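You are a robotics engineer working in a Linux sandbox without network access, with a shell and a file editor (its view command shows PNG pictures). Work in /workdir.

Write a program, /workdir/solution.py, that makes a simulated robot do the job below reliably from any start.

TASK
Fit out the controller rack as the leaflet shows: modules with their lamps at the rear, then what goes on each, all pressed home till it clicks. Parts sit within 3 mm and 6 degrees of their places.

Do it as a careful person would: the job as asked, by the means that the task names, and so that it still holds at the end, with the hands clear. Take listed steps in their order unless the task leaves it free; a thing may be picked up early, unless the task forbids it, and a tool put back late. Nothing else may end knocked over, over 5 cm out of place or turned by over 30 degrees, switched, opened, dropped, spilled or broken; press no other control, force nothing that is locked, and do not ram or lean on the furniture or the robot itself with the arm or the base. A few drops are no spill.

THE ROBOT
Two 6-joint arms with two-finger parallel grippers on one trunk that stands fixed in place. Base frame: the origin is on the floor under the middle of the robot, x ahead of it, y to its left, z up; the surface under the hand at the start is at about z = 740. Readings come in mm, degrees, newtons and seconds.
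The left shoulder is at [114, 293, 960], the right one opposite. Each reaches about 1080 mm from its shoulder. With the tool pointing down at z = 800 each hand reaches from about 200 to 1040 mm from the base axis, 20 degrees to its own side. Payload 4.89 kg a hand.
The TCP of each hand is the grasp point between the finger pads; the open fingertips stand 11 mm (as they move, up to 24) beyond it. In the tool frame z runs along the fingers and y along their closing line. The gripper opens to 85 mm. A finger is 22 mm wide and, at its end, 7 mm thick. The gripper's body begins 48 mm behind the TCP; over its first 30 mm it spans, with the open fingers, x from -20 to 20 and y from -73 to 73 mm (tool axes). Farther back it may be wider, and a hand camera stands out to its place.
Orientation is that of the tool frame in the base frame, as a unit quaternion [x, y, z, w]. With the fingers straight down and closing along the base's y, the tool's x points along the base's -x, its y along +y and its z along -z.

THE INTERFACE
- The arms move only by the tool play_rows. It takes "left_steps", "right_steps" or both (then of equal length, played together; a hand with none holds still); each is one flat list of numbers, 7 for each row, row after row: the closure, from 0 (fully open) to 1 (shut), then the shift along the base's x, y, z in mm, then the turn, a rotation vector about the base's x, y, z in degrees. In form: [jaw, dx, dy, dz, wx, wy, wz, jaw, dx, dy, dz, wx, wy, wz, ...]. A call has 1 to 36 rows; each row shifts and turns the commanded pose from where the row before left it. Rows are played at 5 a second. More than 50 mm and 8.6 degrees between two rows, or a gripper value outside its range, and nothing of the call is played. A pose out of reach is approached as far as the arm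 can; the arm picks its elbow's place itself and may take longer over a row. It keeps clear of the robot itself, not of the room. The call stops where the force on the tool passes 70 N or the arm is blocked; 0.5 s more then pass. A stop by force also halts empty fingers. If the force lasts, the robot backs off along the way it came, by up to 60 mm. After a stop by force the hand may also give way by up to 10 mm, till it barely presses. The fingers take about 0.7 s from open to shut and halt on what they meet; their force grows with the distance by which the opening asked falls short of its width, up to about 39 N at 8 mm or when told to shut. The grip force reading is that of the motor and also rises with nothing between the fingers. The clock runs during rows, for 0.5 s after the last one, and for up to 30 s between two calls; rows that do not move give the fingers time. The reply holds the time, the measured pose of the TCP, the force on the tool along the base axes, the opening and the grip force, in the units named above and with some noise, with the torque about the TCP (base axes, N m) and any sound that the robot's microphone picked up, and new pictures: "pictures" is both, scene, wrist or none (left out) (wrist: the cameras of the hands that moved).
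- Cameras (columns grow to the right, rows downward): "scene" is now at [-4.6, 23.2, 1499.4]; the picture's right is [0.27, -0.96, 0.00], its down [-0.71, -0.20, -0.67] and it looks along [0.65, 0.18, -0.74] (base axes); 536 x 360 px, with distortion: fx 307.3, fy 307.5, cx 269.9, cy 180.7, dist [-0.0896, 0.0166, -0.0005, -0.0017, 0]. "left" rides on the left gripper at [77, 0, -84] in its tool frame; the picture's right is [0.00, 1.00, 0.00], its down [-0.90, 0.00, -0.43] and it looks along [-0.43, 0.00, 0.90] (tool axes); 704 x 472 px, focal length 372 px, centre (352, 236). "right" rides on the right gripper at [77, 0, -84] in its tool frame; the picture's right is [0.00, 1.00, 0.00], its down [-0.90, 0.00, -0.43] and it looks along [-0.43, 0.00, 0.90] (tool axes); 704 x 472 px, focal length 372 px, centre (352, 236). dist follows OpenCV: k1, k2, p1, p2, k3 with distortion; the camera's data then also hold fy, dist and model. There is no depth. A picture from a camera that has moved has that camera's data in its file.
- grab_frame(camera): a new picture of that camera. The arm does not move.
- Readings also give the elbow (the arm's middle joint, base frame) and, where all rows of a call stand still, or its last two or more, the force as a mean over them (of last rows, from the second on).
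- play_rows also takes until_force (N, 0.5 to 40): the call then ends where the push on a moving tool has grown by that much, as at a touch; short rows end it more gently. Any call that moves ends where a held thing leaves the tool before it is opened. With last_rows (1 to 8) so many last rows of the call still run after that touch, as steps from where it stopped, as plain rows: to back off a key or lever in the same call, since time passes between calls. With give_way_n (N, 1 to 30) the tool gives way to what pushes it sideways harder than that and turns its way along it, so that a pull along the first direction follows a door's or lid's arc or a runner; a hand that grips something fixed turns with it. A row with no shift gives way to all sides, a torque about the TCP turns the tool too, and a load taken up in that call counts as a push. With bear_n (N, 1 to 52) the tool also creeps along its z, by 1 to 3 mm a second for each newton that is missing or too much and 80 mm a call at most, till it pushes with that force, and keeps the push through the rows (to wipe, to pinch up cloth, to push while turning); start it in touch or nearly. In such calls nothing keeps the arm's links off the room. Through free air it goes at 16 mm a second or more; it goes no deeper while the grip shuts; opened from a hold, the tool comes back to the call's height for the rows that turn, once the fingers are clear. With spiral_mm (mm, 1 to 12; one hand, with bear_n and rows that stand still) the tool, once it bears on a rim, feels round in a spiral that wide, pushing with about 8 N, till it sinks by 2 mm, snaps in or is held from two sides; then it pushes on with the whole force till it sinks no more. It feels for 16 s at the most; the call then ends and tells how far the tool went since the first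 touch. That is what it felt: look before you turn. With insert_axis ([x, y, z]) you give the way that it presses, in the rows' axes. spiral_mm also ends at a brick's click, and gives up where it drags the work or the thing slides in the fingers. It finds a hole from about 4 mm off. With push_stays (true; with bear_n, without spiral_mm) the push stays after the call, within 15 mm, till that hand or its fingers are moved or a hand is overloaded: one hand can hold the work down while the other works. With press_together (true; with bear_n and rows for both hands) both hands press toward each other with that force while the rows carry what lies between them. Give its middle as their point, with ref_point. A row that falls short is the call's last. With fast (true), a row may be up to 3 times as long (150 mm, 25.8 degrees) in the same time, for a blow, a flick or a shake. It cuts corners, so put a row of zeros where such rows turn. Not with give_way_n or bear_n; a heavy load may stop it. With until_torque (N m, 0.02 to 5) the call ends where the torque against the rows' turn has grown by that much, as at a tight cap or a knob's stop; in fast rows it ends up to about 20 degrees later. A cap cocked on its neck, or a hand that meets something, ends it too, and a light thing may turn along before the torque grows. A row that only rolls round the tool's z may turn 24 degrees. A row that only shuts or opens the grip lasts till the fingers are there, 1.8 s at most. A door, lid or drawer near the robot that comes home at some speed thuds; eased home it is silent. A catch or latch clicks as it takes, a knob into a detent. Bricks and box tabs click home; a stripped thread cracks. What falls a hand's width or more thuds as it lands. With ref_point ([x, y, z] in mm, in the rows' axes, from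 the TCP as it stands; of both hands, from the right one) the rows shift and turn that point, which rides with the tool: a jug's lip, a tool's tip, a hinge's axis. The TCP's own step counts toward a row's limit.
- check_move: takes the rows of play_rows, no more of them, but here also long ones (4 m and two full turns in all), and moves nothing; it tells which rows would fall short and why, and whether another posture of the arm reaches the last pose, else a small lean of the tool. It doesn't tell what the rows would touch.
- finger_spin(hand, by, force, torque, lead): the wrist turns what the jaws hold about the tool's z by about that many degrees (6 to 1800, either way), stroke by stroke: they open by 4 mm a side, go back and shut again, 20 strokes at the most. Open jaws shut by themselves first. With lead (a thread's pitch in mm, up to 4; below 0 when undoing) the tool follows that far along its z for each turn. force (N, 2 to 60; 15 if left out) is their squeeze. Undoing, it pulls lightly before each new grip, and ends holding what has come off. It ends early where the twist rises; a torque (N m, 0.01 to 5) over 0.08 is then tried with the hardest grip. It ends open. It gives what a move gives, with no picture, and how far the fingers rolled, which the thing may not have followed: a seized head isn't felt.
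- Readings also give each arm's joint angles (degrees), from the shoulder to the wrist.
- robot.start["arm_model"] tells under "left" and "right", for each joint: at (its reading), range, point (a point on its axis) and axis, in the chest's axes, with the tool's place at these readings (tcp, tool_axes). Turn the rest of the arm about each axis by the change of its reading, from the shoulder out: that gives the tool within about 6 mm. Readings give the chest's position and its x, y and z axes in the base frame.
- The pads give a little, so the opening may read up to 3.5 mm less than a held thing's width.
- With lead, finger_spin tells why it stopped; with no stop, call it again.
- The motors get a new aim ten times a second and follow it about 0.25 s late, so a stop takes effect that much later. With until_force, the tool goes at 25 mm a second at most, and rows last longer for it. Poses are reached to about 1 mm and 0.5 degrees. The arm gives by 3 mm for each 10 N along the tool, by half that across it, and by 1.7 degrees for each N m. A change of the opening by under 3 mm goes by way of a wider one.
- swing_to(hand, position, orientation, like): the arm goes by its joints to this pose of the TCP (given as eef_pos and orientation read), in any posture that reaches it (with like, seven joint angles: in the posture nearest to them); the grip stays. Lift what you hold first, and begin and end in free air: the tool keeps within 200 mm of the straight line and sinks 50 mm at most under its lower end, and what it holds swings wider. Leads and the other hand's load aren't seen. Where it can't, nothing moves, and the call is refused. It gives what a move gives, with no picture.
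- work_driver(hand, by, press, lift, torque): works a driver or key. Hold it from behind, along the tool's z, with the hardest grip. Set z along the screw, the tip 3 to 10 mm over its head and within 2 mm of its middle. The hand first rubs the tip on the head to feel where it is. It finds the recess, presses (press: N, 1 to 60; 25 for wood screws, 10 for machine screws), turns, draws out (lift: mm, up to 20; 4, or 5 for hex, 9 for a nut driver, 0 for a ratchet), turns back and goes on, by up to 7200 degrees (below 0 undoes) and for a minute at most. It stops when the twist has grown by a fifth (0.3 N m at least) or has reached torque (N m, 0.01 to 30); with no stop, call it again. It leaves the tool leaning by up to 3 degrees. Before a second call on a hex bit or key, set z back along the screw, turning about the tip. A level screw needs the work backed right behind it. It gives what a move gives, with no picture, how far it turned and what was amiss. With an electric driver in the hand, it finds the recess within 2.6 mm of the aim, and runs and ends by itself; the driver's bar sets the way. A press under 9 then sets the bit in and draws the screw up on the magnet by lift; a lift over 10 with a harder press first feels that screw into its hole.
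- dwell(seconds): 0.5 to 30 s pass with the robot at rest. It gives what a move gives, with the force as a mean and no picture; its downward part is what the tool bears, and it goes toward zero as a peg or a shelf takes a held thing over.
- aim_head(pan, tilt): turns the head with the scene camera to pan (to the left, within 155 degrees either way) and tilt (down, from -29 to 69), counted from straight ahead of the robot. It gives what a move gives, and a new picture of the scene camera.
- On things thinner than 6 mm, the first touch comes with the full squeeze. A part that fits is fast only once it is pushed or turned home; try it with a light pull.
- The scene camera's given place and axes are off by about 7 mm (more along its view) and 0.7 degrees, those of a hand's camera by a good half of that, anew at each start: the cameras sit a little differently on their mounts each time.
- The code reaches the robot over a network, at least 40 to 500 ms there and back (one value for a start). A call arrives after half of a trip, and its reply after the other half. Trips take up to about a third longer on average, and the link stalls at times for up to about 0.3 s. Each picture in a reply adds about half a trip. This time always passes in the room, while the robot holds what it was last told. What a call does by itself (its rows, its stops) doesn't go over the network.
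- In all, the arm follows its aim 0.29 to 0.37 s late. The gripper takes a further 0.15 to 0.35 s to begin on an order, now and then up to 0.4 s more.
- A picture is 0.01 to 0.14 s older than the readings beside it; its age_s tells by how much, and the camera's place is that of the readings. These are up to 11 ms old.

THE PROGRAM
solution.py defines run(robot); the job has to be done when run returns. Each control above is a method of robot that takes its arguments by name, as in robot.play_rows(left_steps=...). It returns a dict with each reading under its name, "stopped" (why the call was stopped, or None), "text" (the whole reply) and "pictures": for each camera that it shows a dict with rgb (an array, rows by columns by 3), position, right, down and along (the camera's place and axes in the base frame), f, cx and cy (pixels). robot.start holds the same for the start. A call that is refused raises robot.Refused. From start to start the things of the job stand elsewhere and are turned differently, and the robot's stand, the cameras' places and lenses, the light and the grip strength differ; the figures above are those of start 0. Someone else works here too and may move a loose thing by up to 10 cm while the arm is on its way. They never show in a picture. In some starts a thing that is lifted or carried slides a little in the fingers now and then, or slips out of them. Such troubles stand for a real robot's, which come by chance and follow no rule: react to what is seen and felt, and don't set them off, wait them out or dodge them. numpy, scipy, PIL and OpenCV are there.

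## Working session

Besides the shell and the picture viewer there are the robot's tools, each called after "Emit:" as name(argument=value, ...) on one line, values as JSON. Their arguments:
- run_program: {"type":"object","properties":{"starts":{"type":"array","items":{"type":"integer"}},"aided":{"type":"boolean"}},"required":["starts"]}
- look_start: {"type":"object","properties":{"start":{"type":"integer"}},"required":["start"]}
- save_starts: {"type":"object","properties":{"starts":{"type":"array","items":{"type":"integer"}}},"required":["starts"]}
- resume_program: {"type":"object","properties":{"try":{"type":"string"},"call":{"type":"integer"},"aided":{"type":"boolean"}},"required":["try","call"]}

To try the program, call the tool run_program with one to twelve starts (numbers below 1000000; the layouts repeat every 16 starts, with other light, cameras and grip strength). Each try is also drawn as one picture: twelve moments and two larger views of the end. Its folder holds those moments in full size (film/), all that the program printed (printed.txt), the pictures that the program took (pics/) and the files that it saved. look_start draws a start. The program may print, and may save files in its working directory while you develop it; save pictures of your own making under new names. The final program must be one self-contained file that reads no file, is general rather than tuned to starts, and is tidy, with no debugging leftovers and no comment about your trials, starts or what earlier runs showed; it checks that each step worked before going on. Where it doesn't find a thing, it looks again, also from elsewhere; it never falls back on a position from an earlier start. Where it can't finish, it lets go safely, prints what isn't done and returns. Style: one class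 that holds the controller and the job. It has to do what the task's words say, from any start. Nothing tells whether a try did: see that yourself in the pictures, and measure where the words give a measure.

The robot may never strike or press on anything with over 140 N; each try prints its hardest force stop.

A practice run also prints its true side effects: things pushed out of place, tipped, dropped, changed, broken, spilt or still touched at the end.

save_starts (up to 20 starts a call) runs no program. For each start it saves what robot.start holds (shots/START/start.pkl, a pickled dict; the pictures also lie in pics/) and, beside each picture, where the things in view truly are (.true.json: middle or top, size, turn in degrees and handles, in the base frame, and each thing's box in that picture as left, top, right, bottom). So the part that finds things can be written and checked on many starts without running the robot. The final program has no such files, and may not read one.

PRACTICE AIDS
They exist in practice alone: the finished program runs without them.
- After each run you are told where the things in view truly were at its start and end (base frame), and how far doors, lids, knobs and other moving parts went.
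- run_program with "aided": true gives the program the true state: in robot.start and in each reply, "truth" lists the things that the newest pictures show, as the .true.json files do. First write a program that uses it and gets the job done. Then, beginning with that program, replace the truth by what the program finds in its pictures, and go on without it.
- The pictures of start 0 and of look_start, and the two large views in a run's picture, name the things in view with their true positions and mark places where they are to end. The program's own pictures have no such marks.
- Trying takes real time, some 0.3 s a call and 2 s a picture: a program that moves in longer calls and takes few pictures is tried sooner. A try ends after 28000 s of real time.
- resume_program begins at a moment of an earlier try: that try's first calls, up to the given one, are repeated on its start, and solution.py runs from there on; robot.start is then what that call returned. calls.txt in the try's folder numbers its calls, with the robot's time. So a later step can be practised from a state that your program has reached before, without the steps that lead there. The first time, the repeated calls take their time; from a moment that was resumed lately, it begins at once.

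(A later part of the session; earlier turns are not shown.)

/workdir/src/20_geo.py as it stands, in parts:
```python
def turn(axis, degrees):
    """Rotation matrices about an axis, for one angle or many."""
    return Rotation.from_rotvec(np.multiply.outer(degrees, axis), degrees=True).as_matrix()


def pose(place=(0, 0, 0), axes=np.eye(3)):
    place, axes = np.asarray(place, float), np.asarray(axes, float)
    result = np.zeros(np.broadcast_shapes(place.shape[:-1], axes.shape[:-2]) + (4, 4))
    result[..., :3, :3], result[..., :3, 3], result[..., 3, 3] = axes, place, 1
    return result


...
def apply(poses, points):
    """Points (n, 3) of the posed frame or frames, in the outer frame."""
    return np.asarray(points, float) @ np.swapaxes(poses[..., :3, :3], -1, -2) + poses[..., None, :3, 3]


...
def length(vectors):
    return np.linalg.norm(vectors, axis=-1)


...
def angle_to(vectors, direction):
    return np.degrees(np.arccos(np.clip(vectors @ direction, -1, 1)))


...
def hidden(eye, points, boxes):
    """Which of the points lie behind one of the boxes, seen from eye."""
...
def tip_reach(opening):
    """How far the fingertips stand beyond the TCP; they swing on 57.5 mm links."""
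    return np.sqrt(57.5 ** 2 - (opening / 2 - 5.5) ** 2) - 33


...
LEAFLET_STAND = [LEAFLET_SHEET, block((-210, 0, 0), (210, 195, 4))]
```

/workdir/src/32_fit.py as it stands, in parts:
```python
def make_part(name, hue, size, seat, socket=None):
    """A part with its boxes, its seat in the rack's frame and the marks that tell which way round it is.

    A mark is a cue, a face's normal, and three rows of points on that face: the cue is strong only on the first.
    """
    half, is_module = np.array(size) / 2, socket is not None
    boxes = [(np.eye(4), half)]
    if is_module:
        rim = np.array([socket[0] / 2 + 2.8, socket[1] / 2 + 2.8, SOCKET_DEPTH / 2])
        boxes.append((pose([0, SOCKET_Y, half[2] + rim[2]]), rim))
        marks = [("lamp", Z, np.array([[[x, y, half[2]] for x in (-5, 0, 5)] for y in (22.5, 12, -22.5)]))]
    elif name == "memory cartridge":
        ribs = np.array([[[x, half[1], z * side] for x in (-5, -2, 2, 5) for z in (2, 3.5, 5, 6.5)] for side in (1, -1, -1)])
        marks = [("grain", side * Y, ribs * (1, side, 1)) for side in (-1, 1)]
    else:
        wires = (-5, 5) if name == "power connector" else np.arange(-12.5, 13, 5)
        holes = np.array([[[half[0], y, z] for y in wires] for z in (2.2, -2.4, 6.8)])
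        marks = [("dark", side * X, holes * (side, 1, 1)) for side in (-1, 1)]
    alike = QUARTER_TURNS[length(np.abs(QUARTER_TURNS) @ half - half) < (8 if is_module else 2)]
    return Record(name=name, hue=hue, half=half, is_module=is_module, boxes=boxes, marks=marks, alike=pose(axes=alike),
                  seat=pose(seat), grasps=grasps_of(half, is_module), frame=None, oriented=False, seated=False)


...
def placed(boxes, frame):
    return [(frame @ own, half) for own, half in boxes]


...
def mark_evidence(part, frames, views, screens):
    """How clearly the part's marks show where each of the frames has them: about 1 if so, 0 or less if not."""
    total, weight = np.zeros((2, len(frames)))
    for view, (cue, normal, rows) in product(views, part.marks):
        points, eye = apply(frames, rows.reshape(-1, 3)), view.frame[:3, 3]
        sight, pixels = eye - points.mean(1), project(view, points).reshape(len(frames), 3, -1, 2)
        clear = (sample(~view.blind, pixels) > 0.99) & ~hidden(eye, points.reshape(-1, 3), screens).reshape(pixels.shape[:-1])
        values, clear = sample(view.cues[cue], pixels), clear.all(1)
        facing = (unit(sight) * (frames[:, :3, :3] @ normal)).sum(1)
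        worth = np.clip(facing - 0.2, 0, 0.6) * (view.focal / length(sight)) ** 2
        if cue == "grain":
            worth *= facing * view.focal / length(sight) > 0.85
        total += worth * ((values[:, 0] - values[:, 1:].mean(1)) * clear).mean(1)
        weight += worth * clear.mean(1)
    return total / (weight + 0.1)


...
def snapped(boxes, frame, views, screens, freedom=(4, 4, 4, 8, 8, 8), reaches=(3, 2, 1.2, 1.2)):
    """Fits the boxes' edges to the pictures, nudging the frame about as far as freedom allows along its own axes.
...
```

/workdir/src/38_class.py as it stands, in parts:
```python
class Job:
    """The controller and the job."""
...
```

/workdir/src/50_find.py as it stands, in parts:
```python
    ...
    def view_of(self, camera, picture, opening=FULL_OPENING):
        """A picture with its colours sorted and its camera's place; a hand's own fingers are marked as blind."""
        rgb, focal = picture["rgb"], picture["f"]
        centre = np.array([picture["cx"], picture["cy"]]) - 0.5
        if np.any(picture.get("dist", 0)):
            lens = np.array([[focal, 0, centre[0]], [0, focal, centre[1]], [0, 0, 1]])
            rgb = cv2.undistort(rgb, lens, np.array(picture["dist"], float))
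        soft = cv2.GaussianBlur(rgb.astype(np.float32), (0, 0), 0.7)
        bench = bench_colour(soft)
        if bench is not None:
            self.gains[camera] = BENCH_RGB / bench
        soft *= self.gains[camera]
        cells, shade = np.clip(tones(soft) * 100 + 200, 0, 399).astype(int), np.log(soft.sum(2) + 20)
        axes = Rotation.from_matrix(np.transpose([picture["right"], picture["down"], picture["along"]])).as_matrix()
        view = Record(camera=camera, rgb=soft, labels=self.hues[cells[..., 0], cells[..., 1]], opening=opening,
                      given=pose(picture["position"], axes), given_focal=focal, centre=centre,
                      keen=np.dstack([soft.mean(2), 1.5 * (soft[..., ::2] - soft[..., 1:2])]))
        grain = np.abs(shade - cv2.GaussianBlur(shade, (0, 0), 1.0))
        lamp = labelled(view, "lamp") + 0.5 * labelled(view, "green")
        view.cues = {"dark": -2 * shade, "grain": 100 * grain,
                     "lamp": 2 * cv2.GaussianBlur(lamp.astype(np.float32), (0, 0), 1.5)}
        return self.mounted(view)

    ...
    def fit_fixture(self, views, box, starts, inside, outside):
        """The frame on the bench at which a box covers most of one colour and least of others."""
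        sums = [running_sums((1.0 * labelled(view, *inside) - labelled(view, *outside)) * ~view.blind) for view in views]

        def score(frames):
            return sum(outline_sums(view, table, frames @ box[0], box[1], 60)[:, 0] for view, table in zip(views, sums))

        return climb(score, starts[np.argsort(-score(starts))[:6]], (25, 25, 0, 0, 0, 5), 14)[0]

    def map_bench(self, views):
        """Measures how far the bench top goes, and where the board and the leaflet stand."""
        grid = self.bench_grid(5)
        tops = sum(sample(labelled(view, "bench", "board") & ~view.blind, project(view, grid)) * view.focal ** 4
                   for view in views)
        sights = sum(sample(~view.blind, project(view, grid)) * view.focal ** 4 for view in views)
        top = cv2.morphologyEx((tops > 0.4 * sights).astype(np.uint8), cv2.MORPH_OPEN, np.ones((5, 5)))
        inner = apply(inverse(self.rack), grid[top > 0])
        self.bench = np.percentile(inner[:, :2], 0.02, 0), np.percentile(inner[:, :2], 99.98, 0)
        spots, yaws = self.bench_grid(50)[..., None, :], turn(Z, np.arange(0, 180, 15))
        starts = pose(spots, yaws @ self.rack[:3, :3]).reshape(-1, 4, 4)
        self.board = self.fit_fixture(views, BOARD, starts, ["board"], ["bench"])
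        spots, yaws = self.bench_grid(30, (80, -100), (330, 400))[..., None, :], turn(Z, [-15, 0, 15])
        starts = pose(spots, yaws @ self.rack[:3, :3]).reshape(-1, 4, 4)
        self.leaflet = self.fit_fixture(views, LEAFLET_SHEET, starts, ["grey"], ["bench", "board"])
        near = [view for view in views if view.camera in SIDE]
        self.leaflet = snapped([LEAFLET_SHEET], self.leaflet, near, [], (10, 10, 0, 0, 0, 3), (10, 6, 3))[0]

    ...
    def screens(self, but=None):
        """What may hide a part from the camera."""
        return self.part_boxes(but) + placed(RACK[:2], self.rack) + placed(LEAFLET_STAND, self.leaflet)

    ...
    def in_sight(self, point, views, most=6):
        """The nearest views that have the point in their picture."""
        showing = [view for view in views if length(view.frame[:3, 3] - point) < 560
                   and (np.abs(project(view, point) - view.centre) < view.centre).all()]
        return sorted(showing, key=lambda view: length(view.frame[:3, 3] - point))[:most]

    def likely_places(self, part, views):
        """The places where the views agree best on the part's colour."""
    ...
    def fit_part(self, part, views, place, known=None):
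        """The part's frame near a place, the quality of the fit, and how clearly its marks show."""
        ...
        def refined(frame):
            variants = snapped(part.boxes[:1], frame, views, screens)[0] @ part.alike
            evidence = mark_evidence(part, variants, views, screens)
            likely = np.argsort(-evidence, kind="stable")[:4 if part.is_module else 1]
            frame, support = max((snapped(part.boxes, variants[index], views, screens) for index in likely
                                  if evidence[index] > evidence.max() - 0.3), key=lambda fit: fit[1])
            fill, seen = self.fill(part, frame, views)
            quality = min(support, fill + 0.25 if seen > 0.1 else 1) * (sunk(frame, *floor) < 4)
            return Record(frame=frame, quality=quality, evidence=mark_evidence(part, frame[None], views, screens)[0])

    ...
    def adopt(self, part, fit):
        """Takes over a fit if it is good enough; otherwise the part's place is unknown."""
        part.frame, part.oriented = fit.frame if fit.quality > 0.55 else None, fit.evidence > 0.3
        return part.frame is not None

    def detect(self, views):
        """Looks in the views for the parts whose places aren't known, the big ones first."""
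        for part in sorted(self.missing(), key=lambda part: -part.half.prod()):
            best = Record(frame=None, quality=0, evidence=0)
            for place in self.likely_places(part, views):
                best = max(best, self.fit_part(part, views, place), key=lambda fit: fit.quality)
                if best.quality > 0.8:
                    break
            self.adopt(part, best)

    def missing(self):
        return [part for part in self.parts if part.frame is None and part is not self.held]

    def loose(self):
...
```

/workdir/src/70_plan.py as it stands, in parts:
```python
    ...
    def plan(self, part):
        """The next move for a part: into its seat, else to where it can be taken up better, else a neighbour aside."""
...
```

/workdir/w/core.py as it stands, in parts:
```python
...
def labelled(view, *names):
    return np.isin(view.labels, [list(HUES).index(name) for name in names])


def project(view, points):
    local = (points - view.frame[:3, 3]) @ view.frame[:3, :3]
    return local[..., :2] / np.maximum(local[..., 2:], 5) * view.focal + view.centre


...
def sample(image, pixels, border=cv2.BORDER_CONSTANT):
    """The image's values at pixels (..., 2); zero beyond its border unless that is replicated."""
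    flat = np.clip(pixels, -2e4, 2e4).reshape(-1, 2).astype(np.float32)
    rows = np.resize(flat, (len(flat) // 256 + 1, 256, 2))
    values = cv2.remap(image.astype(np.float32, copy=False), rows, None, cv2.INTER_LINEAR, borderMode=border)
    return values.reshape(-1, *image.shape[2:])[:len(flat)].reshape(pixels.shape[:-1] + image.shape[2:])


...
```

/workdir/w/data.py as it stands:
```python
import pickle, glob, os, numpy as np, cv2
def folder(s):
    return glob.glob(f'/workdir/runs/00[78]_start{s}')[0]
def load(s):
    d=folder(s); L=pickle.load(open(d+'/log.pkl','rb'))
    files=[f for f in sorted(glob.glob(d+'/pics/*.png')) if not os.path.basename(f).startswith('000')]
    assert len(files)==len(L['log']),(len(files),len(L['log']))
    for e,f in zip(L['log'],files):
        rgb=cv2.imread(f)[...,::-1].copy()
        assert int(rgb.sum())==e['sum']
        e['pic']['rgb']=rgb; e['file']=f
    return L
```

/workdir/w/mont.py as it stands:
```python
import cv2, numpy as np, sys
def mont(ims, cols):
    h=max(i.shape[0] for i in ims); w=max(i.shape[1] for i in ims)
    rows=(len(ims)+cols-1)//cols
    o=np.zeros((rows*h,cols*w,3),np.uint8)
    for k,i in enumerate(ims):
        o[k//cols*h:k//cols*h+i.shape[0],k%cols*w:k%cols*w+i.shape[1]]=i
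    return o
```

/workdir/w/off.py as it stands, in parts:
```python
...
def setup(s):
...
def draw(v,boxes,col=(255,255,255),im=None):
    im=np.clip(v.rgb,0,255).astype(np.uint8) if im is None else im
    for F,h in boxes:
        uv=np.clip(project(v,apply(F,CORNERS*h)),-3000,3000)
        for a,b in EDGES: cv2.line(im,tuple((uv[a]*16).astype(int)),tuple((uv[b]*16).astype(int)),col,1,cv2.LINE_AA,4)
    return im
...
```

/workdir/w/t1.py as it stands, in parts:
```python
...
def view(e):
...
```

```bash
        if self.find_rack() and any([self.calibrate_hand("right"), self.calibrate_hand("left")]):
            self.survey(first=True)
            for part in self.parts:
                self.fit_out(part)
            self.use("left")
            self.rise()
            self.travel("left", self.parking("left"))
        for part in self.parts:
            if not part.seated:
                print(f"Not done: the {part.name} is not in its place.")


def run(robot):
    Job(robot).work()
EOF
cat > src/38_class.py <<'EOF'


class Job:
    """The controller and the job."""

    def __init__(self, robot):
        self.robot, self.reply, self.heard = robot, robot.start, ""
        self.bases = {hand: np.add(robot.start["chest position"], robot.start["arm_model"][hand]["point"][0]) for hand in SIDE}
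        self.hand, self.closure = "right", dict.fromkeys(SIDE, 0.0)
        self.hues = hue_table()
        self.gains = dict.fromkeys([*SIDE, "scene"], np.float32(1))
        self.mounts = dict.fromkeys([*SIDE, "scene"], np.zeros(7))
        self.level, self.racks = BENCH_LEVEL, {}
        self.rack = self.heading = self.bench = self.board = self.leaflet = self.bare = self.clutter = None
        self.overview, self.trouble = [], None
        self.parts, self.held, self.given_up = parts_of_leaflet(), None, []
EOF
python - <<'EOF'
s=open('/workdir/src/10_head.py').read()
s=s.replace('from scipy.spatial.transform','from scipy.spatial import cKDTree\nfrom scipy.spatial.transform')
s=s.replace('FULL_OPENING = 85\n','FULL_OPENING, APPROACH = 85, 48\nCAMERA_SLANT = 25.5\n')
s=s.replace('CORNERS =','''BENCH_LEVEL, PART_HEIGHT = 740, 80

# Views of the rack's pads: mm to the left of its middle, distance, heading, slant.
RACK_VIEWS = [(-110, 290, 0, 0), (0, 230, -75, 26), (0, 230, 0, 38), (0, 190, 0, 13), (0, 230, 75, 26), (110, 290, 0, 0)]
# Views of the bench: mm ahead of the rack and to its left, heading, slant.
PARTS_SIDE = [(-120, 130, 0, 13), (40, 130, 0, 13), (150, 230, -30, 26), (200, 450, 10, 26), (40, 370, 0, 0),
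              (30, 560, 40, 26), (-130, 540, 40, 13), (-130, 340, 0, 0)]
OTHER_SIDE = [(0, 0, 0, 50), (0, 0, -90, 38), (-150, -100, 0, 13), (-100, -300, -30, 13), (120, -250, -30, 26),
              (330, 560, 10, 38)]

CORNERS =''')
open('/workdir/src/10_head.py','w').write(s)
s=open('/workdir/src/20_geo.py').read()
s=s.replace('''def lean_and_yaw''','''def swept_boxes(opening):
    """The room that the open gripper takes on its last stretch toward a part."""
    return [(pose(-APPROACH / 2 * Z) @ frame, half + APPROACH / 2 * Z) for frame, half in gripper_boxes(opening)]


def pick_first(rows, most):
    """The indices of the first few among each set of equal rows."""
    kinds = np.unique(rows, axis=0, return_inverse=True)[1].ravel()
    return np.concatenate([np.nonzero(kinds == kind)[0][:most] for kind in range(kinds.max() + 1)])


def lean_and_yaw''')
open('/workdir/src/20_geo.py','w').write(s)
s=open('/workdir/src/40_motion.py').read()
s=s.replace('''    def use(self''','''    def parked_arm(self, working):
        """Boxes round the other arm, once it is parked."""
        other = "left" if working == "right" else "right"
        tool = self.parking(other)
        arm = self.posture(other, tool[None])
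        links = [(pose(centre), np.full(3, radius)) for centre, radius in zip(arm.centres[0], arm.radii)]
        return links + [block((-65, -80, -170), (110, 80, 30), tool)]

    def use(self''')
open('/workdir/src/40_motion.py','w').write(s)
EOF
cat > src/99_dev.py <<'EOF'


# ---------------- development only
import pickle, time, traceback
class Proxy:
    def __init__(self, robot):
        self._r, self.start, self.Refused = robot, robot.start, robot.Refused
        self.log, self.truth, self.clock = [], robot.start.get('truth', []), 0.0
        self.pics = 0
    def __getattr__(self, name):
        def call(**kw):
            r = getattr(self._r, name)(**kw)
            keep = {k: v for k, v in r.items() if k != 'pictures'}
            keep['pictures'] = {c: dict({k: v for k, v in p.items() if k != 'rgb'}, sum=int(p['rgb'].sum())) for c, p in r.get('pictures', {}).items()}
            self.log.append((name, kw, keep)); self.pics += len(keep['pictures'])
            if r.get('pictures'): self.truth = r.get('truth', [])
            self.clock = r.get('clock', self.clock)
            heard = [l for l in r['text'].splitlines() if l.startswith('heard')]
            if r.get('stopped') or heard:
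                h = 'left' if 'left_steps' in kw else 'right'
                say('   !', {k: v for k, v in kw.items() if 'steps' not in k}, (r.get('stopped') or '')[:70], heard, r.get(h + '_eef_pos'), r.get(h + '_force'), r.get(h + '_grip_width'))
            return r
        return call
LINES = []
def say(*a):
    LINES.append('%6.1f c%d p%d ' % (PROXY.clock, len(PROXY.log), PROXY.pics) + ' '.join(map(str, a)))
    if LOUD: print(LINES[-1], flush=True)
LOUD = False
def rr(a, n=1): return np.round(a, n).tolist()
def yaw_of(F): return np.degrees(np.arctan2(F[1, 0], F[0, 0]))
def where(p, F):
    if F is None: return p.name + ' none'
    c = F[:3, 3] + (3 * F[:3, 2] if p.is_module else 0)
    out = '%s %s yaw %.0f tilt %.0f' % (p.name, rr(c, 0), yaw_of(F), angle_to(F[:3, 2], Z))
    T = [t for t in PROXY.truth if t['name'] == p.name]
    if T:
        t = min(T, key=lambda t: length(c - t['centre'])); dy = wrapped(yaw_of(F) - t['yaw'])
        out += ' | err %s dyaw %.1f true tilt %s' % (rr(c - t['centre']), dy if p.is_module else wrapped(2 * dy) / 2, t['tilt'])
    return out
def trace(name, after):
    inner = getattr(Job, name)
    def outer(self, *a, **k):
        t = time.process_time(); r = inner(self, *a, **k); after(self, r, time.process_time() - t, *a, **k); return r
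    setattr(Job, name, outer)
def show_plan(p):
    if p is None: return 'NONE'
    return '%s %s %s cost %.1f w %.0f open %.0f rel %.0f askew %.0f tilt %.0f/%.0f at %s target %s' % (p.part.name, p.hand, 'HOME' if p.home else 'bench', p.cost, p.width, p.opening, p.release,
        angle_to(p.grasp[:3, 2], -Z), angle_to((p.part.frame @ p.grasp)[:3, 2], -Z), angle_to((p.target @ p.grasp)[:3, 2], -Z), rr(p.grasp[:3, 3] + tip_reach(p.width) * p.grasp[:3, 2], 0), rr(p.target[:3, 3], 0))
trace('calibrate', lambda j, r, t, h, s: say('calib', h, r, len(s), rr(j.rack[:3, 3]), '%.2f' % yaw_of(j.rack), rr(j.mounts[h])))
trace('adopt', lambda j, r, t, p, f: say('  fit', where(p, f.frame), 'q %.2f ev %.2f' % (f.quality, f.evidence)))
trace('survey', lambda j, r, t, **k: say('surveyed t %.0f' % t, [p.name for p in j.missing()]))
trace('lose', lambda j, r, t, p, *a: say('LOST', p.name, rr(j.trouble, 0)))
trace('plan', lambda j, r, t, p: say('plan t %.1f' % t, show_plan(r)))
trace('pick', lambda j, r, t, p: say('  pick', r, 'w %.1f' % j.width(p.hand)))
trace('check_grip', lambda j, r, t, p: say('  grip', r, rr(difference(inverse(p.grasp), p.grip)), where(p.part, j.tool(p.hand) @ p.seen)))
trace('lower', lambda j, r, t, p, h: say('  lower', r, rr(difference(pose(h * Z) @ p.target, j.tool(p.hand) @ p.seen), 2)))
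trace('press_in', lambda j, r, t, p, *a, **k: say('  press', r, k, 'above %.1f' % j.above_target(p)))
trace('travel', lambda j, r, t, h, g, *a, **k: r or say('  TRAVEL FAILED', h, rr(g[:3, 3], 0), rr(difference(j.tool(h), g))))
trace('look_at', lambda j, r, t, *a, **k: r or say('  NO VIEW', a))
trace('transfer', lambda j, r, t, p: say('transfer', p.part.name, 'SEATED' if p.part.seated else 'not seated'))
core_run = run
def run(robot):
    global PROXY
    PROXY = Proxy(robot)
    try:
        core_run(PROXY)
    except Exception:
        say(traceback.format_exc()); print(LINES[-1][-600:])
    finally:
        open('trace.txt', 'w').write('\n'.join(LINES) + '\n')
        start = {k: v for k, v in robot.start.items()}
        pickle.dump(dict(start=start, log=PROXY.log), open('log.pkl', 'wb'))
    print('cpu %.0f pics %d' % (time.process_time(), PROXY.pics))
EOF
cat > build.sh <<'EOF'
#!/bin/bash
cd /workdir
cat src/[1-8]*.py > w/core.py
if [ "$1" = final ]; then cp w/core.py solution.py; else cat w/core.py src/99_dev.py > solution.py; fi
python -m py_compile solution.py && wc -l solution.py
EOF
chmod +x build.sh; ./build.sh
cat > w/off.py <<'EOF'
import sys,time; sys.path.insert(0,'/workdir/w')
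exec(compile(open('/workdir/w/core.py').read(),'/workdir/w/core.py','exec'))
from data import *
from mont import mont
def setup(s):
    L=load(s); st=pickle.load(open(f'/workdir/shots/{s}/start.pkl','rb')); j=Job(Record(start=st))
    V=[j.view_of(e['h'],e['pic']) for e in L['log']]
    for h in ('right','left'):
        sg=[(v,rack_in(v,740)) for v,e in zip(V,L['log']) if e['h']==h]
        j.calibrate(h,[x for x in sg if x[1]])
    j.heading=0.
    for v,e in zip(V,L['log']): j.mounted(v); v.tag=e['tag']
    return L,j,V,st
def yaw(F): return np.degrees(np.arctan2(F[1,0],F[0,0]))
def draw(v,boxes,col=(255,255,255),im=None):
    im=np.clip(v.rgb,0,255).astype(np.uint8) if im is None else im
    for F,h in boxes:
        uv=np.clip(project(v,apply(F,CORNERS*h)),-3000,3000)
        for a,b in EDGES: cv2.line(im,tuple((uv[a]*16).astype(int)),tuple((uv[b]*16).astype(int)),col,1,cv2.LINE_AA,4)
    return im
def compare(p,T):
    c=p.frame[:3,3]+(3*p.frame[:3,2] if p.is_module else 0)
    t=min([t for t in T if t['name']==p.name],key=lambda t:length(c-t['centre']))
    dy=wrapped(yaw(p.frame)-t['yaw']); dy=dy if p.is_module else wrapped(2*dy)/2
    return c-t['centre'],dy,angle_to(p.frame[:3,2],Z),t['tilt']
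EOF
cat > w/t5.py <<'EOF'
from off import *
ad=Job.adopt
def adopt(j,p,f): p.fit=f; return ad(j,p,f)
Job.adopt=adopt
for s in map(int,sys.argv[1:]):
    L,j,V,st=setup(s); T={t['name']:t for t in L['truth']}; lf=T['controller leaflet']
    vs=[v for v in V if v.tag in('survey',)]
    j.map_bench([v for v in V if v.tag!='cart']+[j.view_of('scene',st['pictures']['scene'])])
    t=time.time(); j.detect(vs); out=[]; qs=[]; t=time.time()-t
    j.map_clutter([v for v in V if v.tag!='cart'])
    for p in j.parts:
        if p.frame is None: out.append(p.name+' MISSING %.2f'%p.fit.quality); continue
        d,dy,tl,tt=compare(p,L['truth']); f=p.fit; qs.append((f.quality,length(d)))
        if length(d)>2 or (abs(dy)>3 and tt<40) or abs(tl-tt)>3 or f.quality<0.7:
            out.append('%s d%s yaw%.1f tilt %.0f/%d q %.2f ev %.2f'%(p.name,d.round(1),dy,tl,tt,f.quality,f.evidence))
    p=j.parts[10]; c=''
    if p.frame is not None:
        cv=[v for v in V if v.tag=='cart']; j.adopt(p,j.fit_part(p,cv,p.frame[:3,3],p.frame))
        c='cart q %.2f tilt %s ev %s'%(p.fit.quality,np.round(compare(p,L['truth'])[2:]),[np.round(mark_evidence(p,p.frame[None],[v],j.screens(p))[0],2).item() for v in cv])
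    pickle.dump(dict(frames=[p.frame for p in j.parts],**{k:getattr(j,k) for k in 'rack racks level bench board leaflet bare clutter'.split()}),open(f'/tmp/state{s}.pkl','wb'))
    print(s,'t %.1f'%t,np.median(qs,0).round(2),'leaf',(apply(j.leaflet,[[0,96,0]])[0,:2]-lf['centre'][:2]).round(1),'%.1f'%wrapped(yaw(j.leaflet)-lf['yaw']),c,*['\n    '+o for o in out],flush=True)
EOF
cd w; export OMP_NUM_THREADS=1 OPENBLAS_NUM_THREADS=1; (python t5.py 0 1 2 3 4 5 6 7 > o1.txt 2>&1 & python t5.py 8 9 10 11 12 13 14 15 > o2.txt 2>&1; wait); cat o1.txt o2.txt
```

```text
1379 solution.py
0 t 11.1 [0.95 0.55] leaf [ 5.7 -2.9] -4.5 cart q 0.96 tilt [1. 0.] ev [7.62, 5.16, 0.0] 
    memory cartridge d[-0.4 -0.1 -0.1] yaw39.8 tilt 90/0 q 0.98 ev 0.00
1 t 12.2 [0.92 1.24] leaf [2.9 0.6] 0.5 cart q 0.96 tilt [1. 0.] ev [8.58, 6.35, 0.0] 
    terminal block d[-0.8  1.2 -1. ] yaw-0.8 tilt 180/0 q 0.91 ev 0.00 
    memory cartridge d[-0.7  0.3  0.4] yaw-0.3 tilt 179/0 q 0.93 ev 0.00
2 t 12.2 [0.92 0.9 ] leaf [ 2.1 -2.3] 0.5 cart q 0.95 tilt [91.  0.] ev [0.0, 0.0, 0.0] 
    memory cartridge d[-0.2 -1.2 -1.2] yaw-52.5 tilt 90/0 q 0.91 ev 0.00
3 t 12.8 [0.9  0.89] leaf [ 3.2 -1. ] -0.3 cart q 0.97 tilt [1. 0.] ev [8.55, 3.61, 0.0] 
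    memory cartridge d[-0.6  0.6 -0.3] yaw-0.4 tilt 179/0 q 0.93 ev 0.00
4 t 17.6 [0.93 0.86] leaf [ 1.3 -1.2] 0.8 cart q 0.96 tilt [0. 0.] ev [2.14, 2.14, 0.0] 
    memory cartridge d[-1.1 -0.3  0.4] yaw1.0 tilt 179/0 q 0.91 ev 0.00
5 t 14.5 [0.92 1.  ] leaf [ 1.9 -0.1] 0.3 cart q 0.96 tilt [0. 0.] ev [2.01, 9.84, 0.0] 
    processor module d[-0.1  0.5 -1.6] yaw0.3 tilt 1/0 q 0.64 ev 1.79 
    output module d[1.  1.  0.2] yaw-0.0 tilt 3/0 q 0.82 ev 0.96 
    memory cartridge d[ 0.1  0.2 -0.3] yaw-65.3 tilt 90/0 q 0.92 ev 0.00
6 t 14.0 [0.94 0.89] leaf [ 2.9 -1.8] -0.1 cart q 0.96 tilt [1. 0.] ev [5.11, 8.99, 0.0] 
    memory cartridge d[-1.1 -0.  -0.4] yaw85.9 tilt 90/0 q 0.97 ev 0.00
7 t 15.7 [0.93 0.82] leaf [ 1.8 -0.7] -0.2 cart q 0.93 tilt [91. 90.] ev [4.08, 1.52, 2.24] 
    input module d[-5.2  1.   0.3] yaw-157.6 tilt 89/90 q 0.74 ev 0.00
8 t 10.5 [0.92 1.35] leaf [ 1.7 -1.5] 0.6 cart q 0.95 tilt [90.  0.] ev [0.0, 0.0] 
    processor module d[-1.  -0.9 -1.5] yaw0.1 tilt 10/10 q 0.85 ev 1.78 
    memory cartridge d[-0.7 -0.4 -0.5] yaw-10.0 tilt 91/0 q 0.97 ev 0.00
9 t 19.6 [0.94 0.98] leaf [-123.1   13.1] -24.5 cart q 0.93 tilt [1. 0.] ev [6.1, 5.35, 0.0] 
    power module MISSING 0.28 
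    processor module d[-2.85e+01  2.34e+02  2.00e-01] yaw4.1 tilt 0/0 q 0.63 ev 1.22 
    memory cartridge d[-0.   1.3  0.8] yaw-0.7 tilt 179/0 q 0.94 ev 0.00
10 t 11.5 [0.94 1.12] leaf [ 1.2 -2.6] 0.0 cart q 0.96 tilt [1. 0.] ev [5.72, 0.0, 0.0] 
    memory cartridge d[-0.8  0.1 -0.1] yaw59.4 tilt 90/0 q 0.94 ev 0.00
11 t 13.6 [0.93 1.4 ] leaf [ 2.9 -1.1] -0.2 cart q 0.96 tilt [1. 0.] ev [0.0, 0.0, 0.0] 
    terminal block d[-1.2  1.2  1.2] yaw0.0 tilt 0/0 q 0.97 ev 0.59 
    memory cartridge d[-0.9  1.4  0.4] yaw-1.6 tilt 178/0 q 0.89 ev 0.00
12 t 11.9 [0.95 0.53] leaf [ 2.1 -0.8] 0.3 cart q 0.93 tilt [1. 0.] ev [6.96, 4.71, 0.0]
13 t 12.2 [0.97 0.98] leaf [ 3.5 -1.9] -1.1 cart q 0.94 tilt [1. 0.] ev [4.66, 4.44, 0.0]
14 t 14.4 [0.94 1.13] leaf [ 1.5 -0.7] 0.2 cart q 0.96 tilt [0. 0.] ev [11.29, 0.0, 0.0] 
    memory cartridge d[-0.4  1.  -0.5] yaw0.2 tilt 179/0 q 0.94 ev 0.00
15 t 14.3 [0.95 0.83] leaf [ 1.3 -0.3] 0.1 cart q 0.94 tilt [1. 0.] ev [7.72, 0.0] 
    memory cartridge d[-1.3  1.   0.5] yaw-32.1 tilt 88/0 q 0.92 ev 0.00
```

```bash
cd /workdir; python - <<'EOF'
s=open('src/32_fit.py').read()
s=s.replace('> 0.85\n','> 0.75\n')
open('src/32_fit.py','w').write(s)
s=open('src/50_find.py').read()
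s=s.replace('"grain": 100 * grain','"grain": 40 * grain')
s=s.replace('''            evidence = mark_evidence(part, variants, views, screens)
            likely = np.argsort(-evidence, kind="stable")[:4 if part.is_module else 1]
            frame, support = max((snapped(part.boxes, variants[index], views, screens) for index in likely
                                  if evidence[index] > evidence.max() - 0.3), key=lambda fit: fit[1])
''','''            odds = mark_evidence(part, variants, views, screens) + 0.05 * variants[:, 2, 2]
            likely = variants[odds >= odds.max() - 0.3] if part.is_module else variants[[odds.argmax()]]
            frame, support = max((snapped(part.boxes, variant, views, screens) for variant in likely), key=lambda fit: fit[1])
''')
a=s.index('    def detect('); b=s.index('    def missing')
s=s[:a]+'''    def detect(self, views):
        """Looks in the views for the parts whose places aren't known: big before small, clear before doubtful."""
        for least in (0.8, 0):
            for part in sorted(self.missing(), key=lambda part: -part.half.prod()):
                best = Record(frame=None, quality=0, evidence=0)
                for place in self.likely_places(part, views):
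                    best = max(best, self.fit_part(part, views, place), key=lambda fit: fit.quality)
                    if best.quality > 0.8:
                        break
                if best.quality >= least:
                    self.adopt(part, best)

'''+s[b:]
s=s.replace('''(1.0 * labelled(view, *inside) - labelled(view, *outside)) * ~view.blind) for view in views]''','''(labelled(view, inside) - 4.0 * labelled(view, *outside)) * ~view.blind) for view in views]''')
s=s.replace('starts, ["board"], ["bench"]','starts, "board", ["bench"]').replace('starts, ["grey"], ["bench", "board"]','starts, "grey", ["bench", "board"]')
open('src/50_find.py','w').write(s)
EOF
./build.sh; cd w; cat > t7.py <<'EOF'
from off import *
ims=[]
for s,idx in [(7,[10,11,12]),(0,[11,12,0])]:
    L,j,V,st=setup(s); T={t['name']:t for t in L['truth']}; lf=T['controller leaflet']; print(lf)
    F=pose([*lf['centre'][:2],740],turn(Z,lf['yaw']))@pose([0,-96,0])
    for i in idx:
        ims.append(draw(V[i],placed(LEAFLET_STAND,F),(255,0,0))[::-1,::-1,::-1])
cv2.imwrite('a.png',mont(ims,2))
EOF
python t7.py
```

```text
1380 solution.py
{'name': 'controller leaflet', 'centre': [880.0, -12.0, 873.0], 'size': [420.0, 193.0, 265.0], 'yaw': -95.0, 'tilt': 0, 'foot_top_z': [740.0, 1005.0]}
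{'name': 'controller leaflet', 'centre': [843.0, -40.0, 873.0], 'size': [420.0, 193.0, 265.0], 'yaw': -91.0, 'tilt': 0, 'foot_top_z': [740.0, 1005.0]}
```

View /workdir/w/a.png

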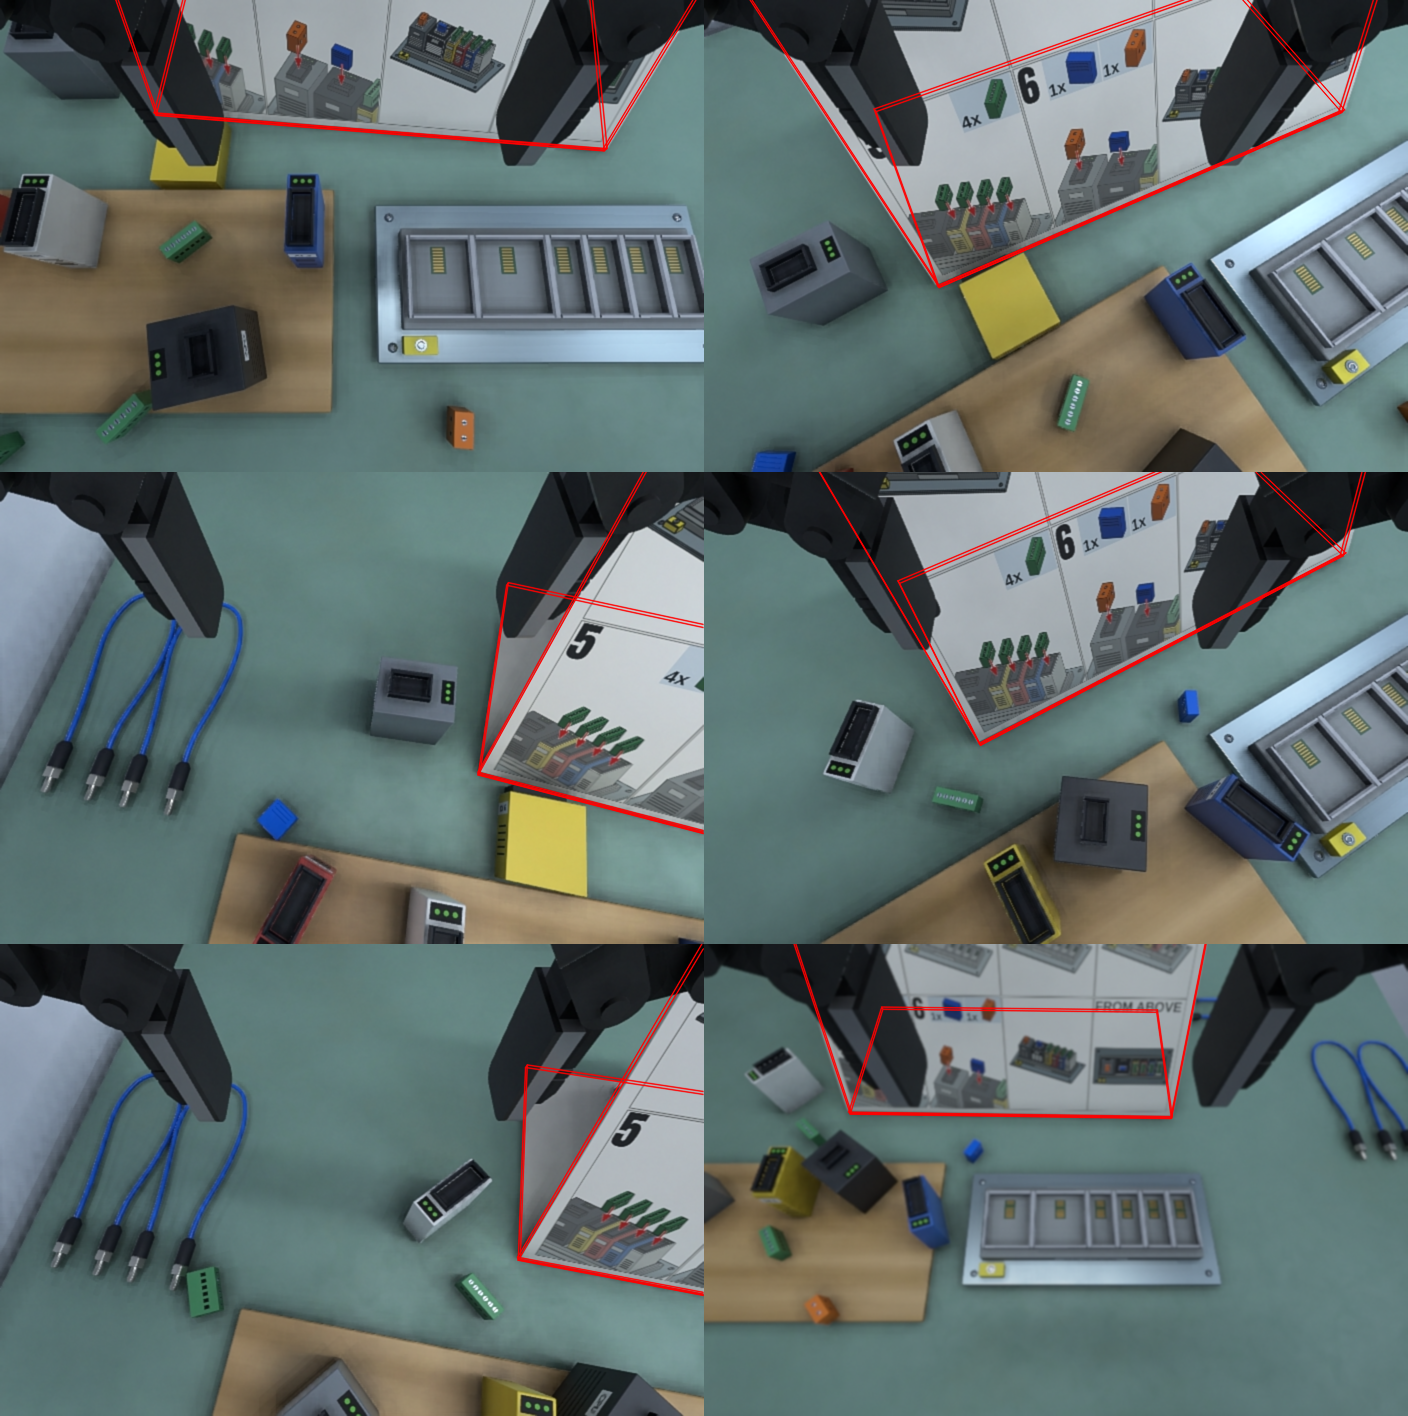

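```bash
cd /workdir/w; cat > t8.py <<'EOF'
from off import *
ims=[]
for s in (0,12):
    L,j,V,st=setup(s); S=pickle.load(open(f'/tmp/state{s}.pkl','rb'))
    for p,F in zip(j.parts,S['frames']): p.frame=F
    j.leaflet=S['leaflet']
    for p in j.parts[:6]:
        c=apply(p.frame,[[0,-28,0]])[0]; n=-p.frame[:3,1]
        ok=[v for v in j.in_sight(c,V,20) if sample(~v.blind,project(v,c))>0.5 and not hidden(v.frame[:3,3],np.array([c+n,c+n+20*Z]),j.screens(p)).any()]
        if not ok: continue
        v=max(ok,key=lambda v:(v.frame[:3,3]-c)@n/length(v.frame[:3,3]-c)**2)
        x,z=np.meshgrid(np.arange(-30,30,.25),np.arange(35,-35,-.25))
        im=np.clip(sample(v.rgb,project(v,apply(p.frame,np.stack([x,0*x-28,z],-1).reshape(-1,3)))).reshape(*x.shape,3)*1.3,0,255).astype(np.uint8)[...,::-1].copy()
        for k in range(-30,31,10): im[140+k*4,:10]=255
        im[140,::4]=255
        ims.append(im)
cv2.imwrite('a.png',mont(ims,6))
EOF
python t8.py
```

```text
(no output)
```

View /workdir/w/a.png

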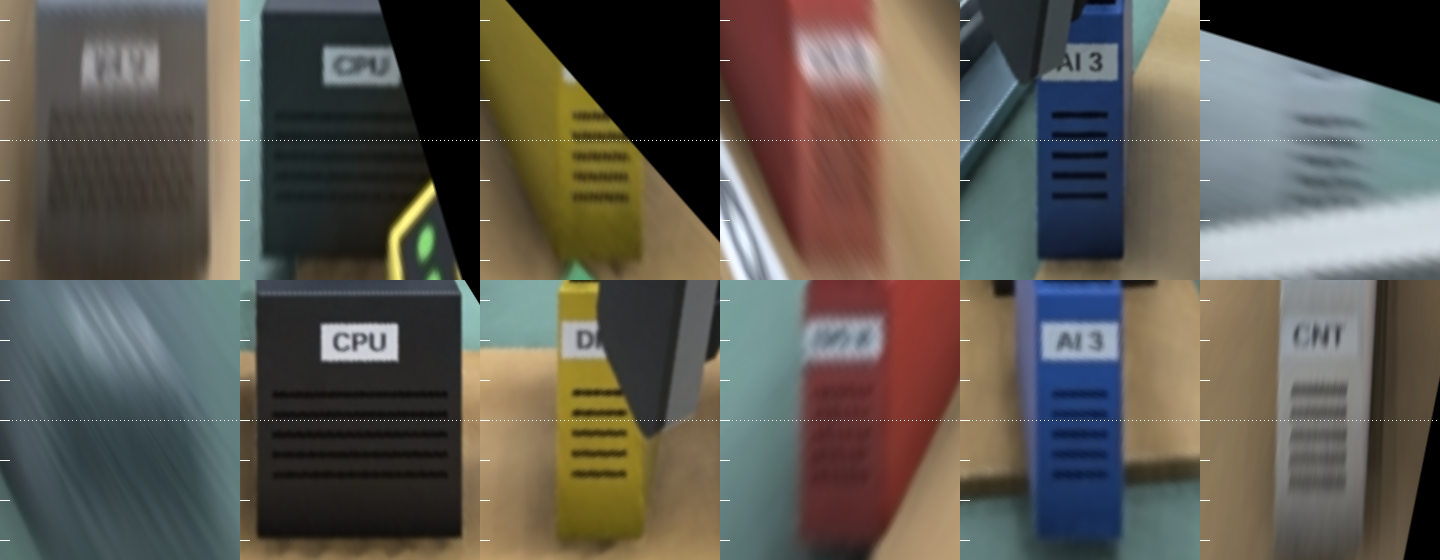

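```bash
cd /workdir; python - <<'EOF'
s=open('src/32_fit.py').read()
s=s.replace('''        marks = [("lamp", Z, np.array([[[x, y, half[2]] for x in (-5, 0, 5)] for y in (22.5, 12, -22.5)]))]
''','''        lamps = np.array([[[x, y, half[2]] for x in (-5, 0, 5)] for y in (22.5, 12, -22.5)])
        label = np.array([[[x, -half[1], z + up] for x in (-5, -2, 2, 5) for up in (-2, 0, 2)] for z in (19.5, -20, -23)])
        marks = [("lamp", Z, lamps), ("print", -Y, label)]
''')
s=s.replace('''        if cue == "grain":
''','''        if cue in ("grain", "print"):
''')
open('src/32_fit.py','w').write(s)
s=open('src/50_find.py').read()
s=s.replace('"grain": 40 * grain,','"grain": 40 * grain, "print": np.minimum(40 * grain, 0.9),')
open('src/50_find.py','w').write(s)
EOF
./build.sh; cd w; export OMP_NUM_THREADS=1 OPENBLAS_NUM_THREADS=1; (python t5.py 0 1 2 3 4 5 6 7 > o1.txt 2>&1 & python t5.py 8 9 10 11 12 13 14 15 > o2.txt 2>&1; wait); cat o1.txt o2.txt | grep -v "^    memory"
cat > t9.py <<'EOF'
from off import *
def show_plan(p):
    if p is None: return 'NONE'
    return '%s %s %s c%.1f w%.0f o%.0f r%.0f ask%.0f tilt %.0f/%.0f tip %s' % (p.part.name[:8], p.hand[0], 'HOME' if p.home else 'bench', p.cost, p.width, p.opening, p.release,
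        angle_to(p.grasp[:3, 2], -Z), angle_to((p.part.frame @ p.grasp)[:3, 2], -Z), angle_to((p.target @ p.grasp)[:3, 2], -Z), (p.grasp[:3, 3] + tip_reach(p.width) * p.grasp[:3, 2]).round(0)+0)
for s in map(int,sys.argv[1:]):
    st=pickle.load(open(f'/workdir/shots/{s}/start.pkl','rb')); j=Job(Record(start=st)); j.heading=0.; j.hand='left'
    S=pickle.load(open(f'/tmp/state{s}.pkl','rb'))
    for p,F in zip(j.parts,S.pop('frames')):
        p.frame=F; p.oriented=True
        if F is not None and not p.is_module and s!=7 and 'cart' in p.name or (F is not None and F[2,2]<-.9): V=F@p.alike; p.frame=V[V[:,2,2].argmax()]
    j.__dict__.update(S); j.given_up=j.missing(); out=[]; t=time.time(); n=0
    for p in j.parts:
        for k in range(4):
            if p.frame is None or p.seated: break
            pl=j.plan(p); n+=1
            if pl is None or not pl.home or pl.cost>5.5 or pl.hand=='right' or s==0: out.append(('' if pl and pl.part is p else 'for %s: '%p.name)+show_plan(pl))
            if pl is None: break
            pl.part.frame=pl.target; pl.part.seated=pl.home; j.hand=pl.hand
    print(s,'t %.0f n %d'%(time.time()-t,n),*['\n    '+o for o in out],flush=True)
EOF
(python t9.py 0 1 2 3 4 5 6 7 > o1.txt 2>&1 & python t9.py 8 9 10 11 12 13 14 15 > o2.txt 2>&1; wait); cat o1.txt o2.txt
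```

```text
1382 solution.py
0 t 12.9 [0.95 0.55] leaf [ 2.8 -2. ] -0.2 cart q 0.96 tilt [1. 0.] ev [3.03, 2.06, 0.0]
1 t 11.3 [0.92 1.24] leaf [2.9 0.6] 0.5 cart q 0.96 tilt [1. 0.] ev [3.43, 2.54, 0.0]
2 t 19.1 [0.92 0.9 ] leaf [ 2.1 -2.3] 0.5 cart q 0.95 tilt [3. 0.] ev [0.0, 0.0, 0.0]
3 t 21.2 [0.9  0.88] leaf [ 2.2 -0.5] 0.4 cart q 0.97 tilt [1. 0.] ev [3.41, 1.59, 0.0]
4 t 38.6 [0.93 0.86] leaf [ 1.3 -1.3] 0.7 cart q 0.96 tilt [0. 0.] ev [0.86, 0.86, 0.0]
5 t 23.5 [0.92 1.  ] leaf [ 1.9 -0.1] 0.3 cart q 0.96 tilt [0. 0.] ev [0.77, 3.81, 0.0] 
    output module d[1.  1.  0.2] yaw-0.0 tilt 3/0 q 0.82 ev 0.96
6 t 14.3 [0.95 0.88] leaf [ 3.8 -2. ] -0.6 cart q 0.96 tilt [1. 0.] ev [2.04, 3.59, 0.0]
7 t 15.3 [0.93 0.82] leaf [ 1.8 -0.8] -0.2 cart q 0.93 tilt [91. 90.] ev [1.63, 0.61, 0.9]
8 t 12.4 [0.92 1.35] leaf [ 1.7 -1.5] 0.6 cart q 0.95 tilt [1. 0.] ev [0.0, 0.0] 
    processor module d[-1.  -0.9 -1.5] yaw0.1 tilt 10/10 q 0.85 ev 1.78
9 t 16.1 [0.94 0.98] leaf [ 2.  -2.5] -0.0 cart q 0.93 tilt [1. 0.] ev [2.44, 2.14, 0.0]
10 t 14.7 [0.94 1.12] leaf [ 1.2 -2.6] 0.0 cart q 0.96 tilt [1. 0.] ev [2.29, 0.0, 0.0]
11 t 15.4 [0.94 1.4 ] leaf [ 2.  -0.5] 0.5 cart q 0.96 tilt [0. 0.] ev [0.0, 0.0, 0.0] 
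    terminal block d[-1.2  1.2  1.2] yaw0.0 tilt 0/0 q 0.97 ev 0.59
12 t 14.6 [0.95 0.53] leaf [ 2.1 -0.7] 0.3 cart q 0.93 tilt [1. 0.] ev [2.78, 1.88, 0.0]
13 t 15.6 [0.97 0.98] leaf [ 3.4 -2.3] 0.1 cart q 0.94 tilt [1. 0.] ev [1.86, 1.78, 0.0]
14 t 15.4 [0.94 1.13] leaf [ 1.6 -0.7] 0.3 cart q 0.96 tilt [0. 0.] ev [4.51, 0.0, 0.0]
15 t 14.2 [0.95 0.83] leaf [ 1.3 -0.3] 0.1 cart q 0.94 tilt [1. 0.] ev [3.09, 0.0]
0 t 40 n 13 
    power mo l HOME c3.2 w44 o60 r54 ask0 tilt 1/0 tip [ 0.  0. -6.] 
    processo l HOME c3.3 w56 o72 r66 ask0 tilt 0/0 tip [0. 0. 2.] 
    input mo l HOME c3.4 w56 o72 r66 ask0 tilt 0/0 tip [0. 0. 2.] 
    output m l HOME c3.5 w56 o72 r66 ask0 tilt 1/0 tip [0. 0. 2.] 
    analogue l HOME c3.5 w56 o72 r66 ask0 tilt 0/0 tip [0. 0. 2.] 
    counter  l HOME c3.5 w56 o72 r66 ask0 tilt 0/0 tip [0. 0. 2.] 
    terminal l bench c10.6 w34 o50 r44 ask60 tilt 31/60 tip [-1.  0.  1.] 
    terminal l HOME c3.4 w12 o28 r22 ask0 tilt 0/0 tip [0. 0. 0.] 
    terminal l HOME c4.4 w34 o50 r44 ask0 tilt 0/0 tip [-5.  0. -2.] 
    terminal l HOME c5.1 w34 o50 r44 ask15 tilt 16/15 tip [0. 0. 1.] 
    terminal l HOME c4.4 w34 o50 r44 ask0 tilt 0/0 tip [-5.  0. -2.] 
    memory c l HOME c3.4 w10 o26 r20 ask0 tilt 1/0 tip [0. 0. 0.] 
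    power co l HOME c3.4 w14 o30 r24 ask0 tilt 0/0 tip [0. 0. 0.]
Traceback (most recent call last):
  File "/workdir/w/t9.py", line 16, in <module>
    pl=j.plan(p); n+=1
  File "/workdir/w/core.py", line 1126, in plan
    for index, other in enumerate(self.parts) if other in self.loose() and other is not part]
                                                 ^^^^^^^^^^^^^^^^^^^^^
ValueError: The truth value of an array with more than one element is ambiguous. Use a.any() or a.all()
8 t 31 n 12
9 t 31 n 13 
    output m r HOME c3.9 w56 o72 r66 ask15 tilt 15/15 tip [-1.  0. -4.] 
    analogue r HOME c3.5 w56 o72 r66 ask0 tilt 1/0 tip [0. 0. 2.] 
    counter  l bench c3.3 w22 o38 r32 ask0 tilt 1/0 tip [ 0.  0. -6.] 
    counter  r HOME c3.8 w56 o72 r66 ask0 tilt 0/0 tip [0. 0. 2.]
10 t 26 n 12
11 t 18 n 12
12 t 24 n 12
13 t 25 n 12 
    output m l HOME c7.8 w56 o72 r66 ask30 tilt 30/30 tip [ 5.  0. 15.]
14 t 20 n 12
15 t 19 n 12 
    power co l HOME c10.4 w24 o40 r34 ask30 tilt 60/30 tip [-5.  0. -1.]
```

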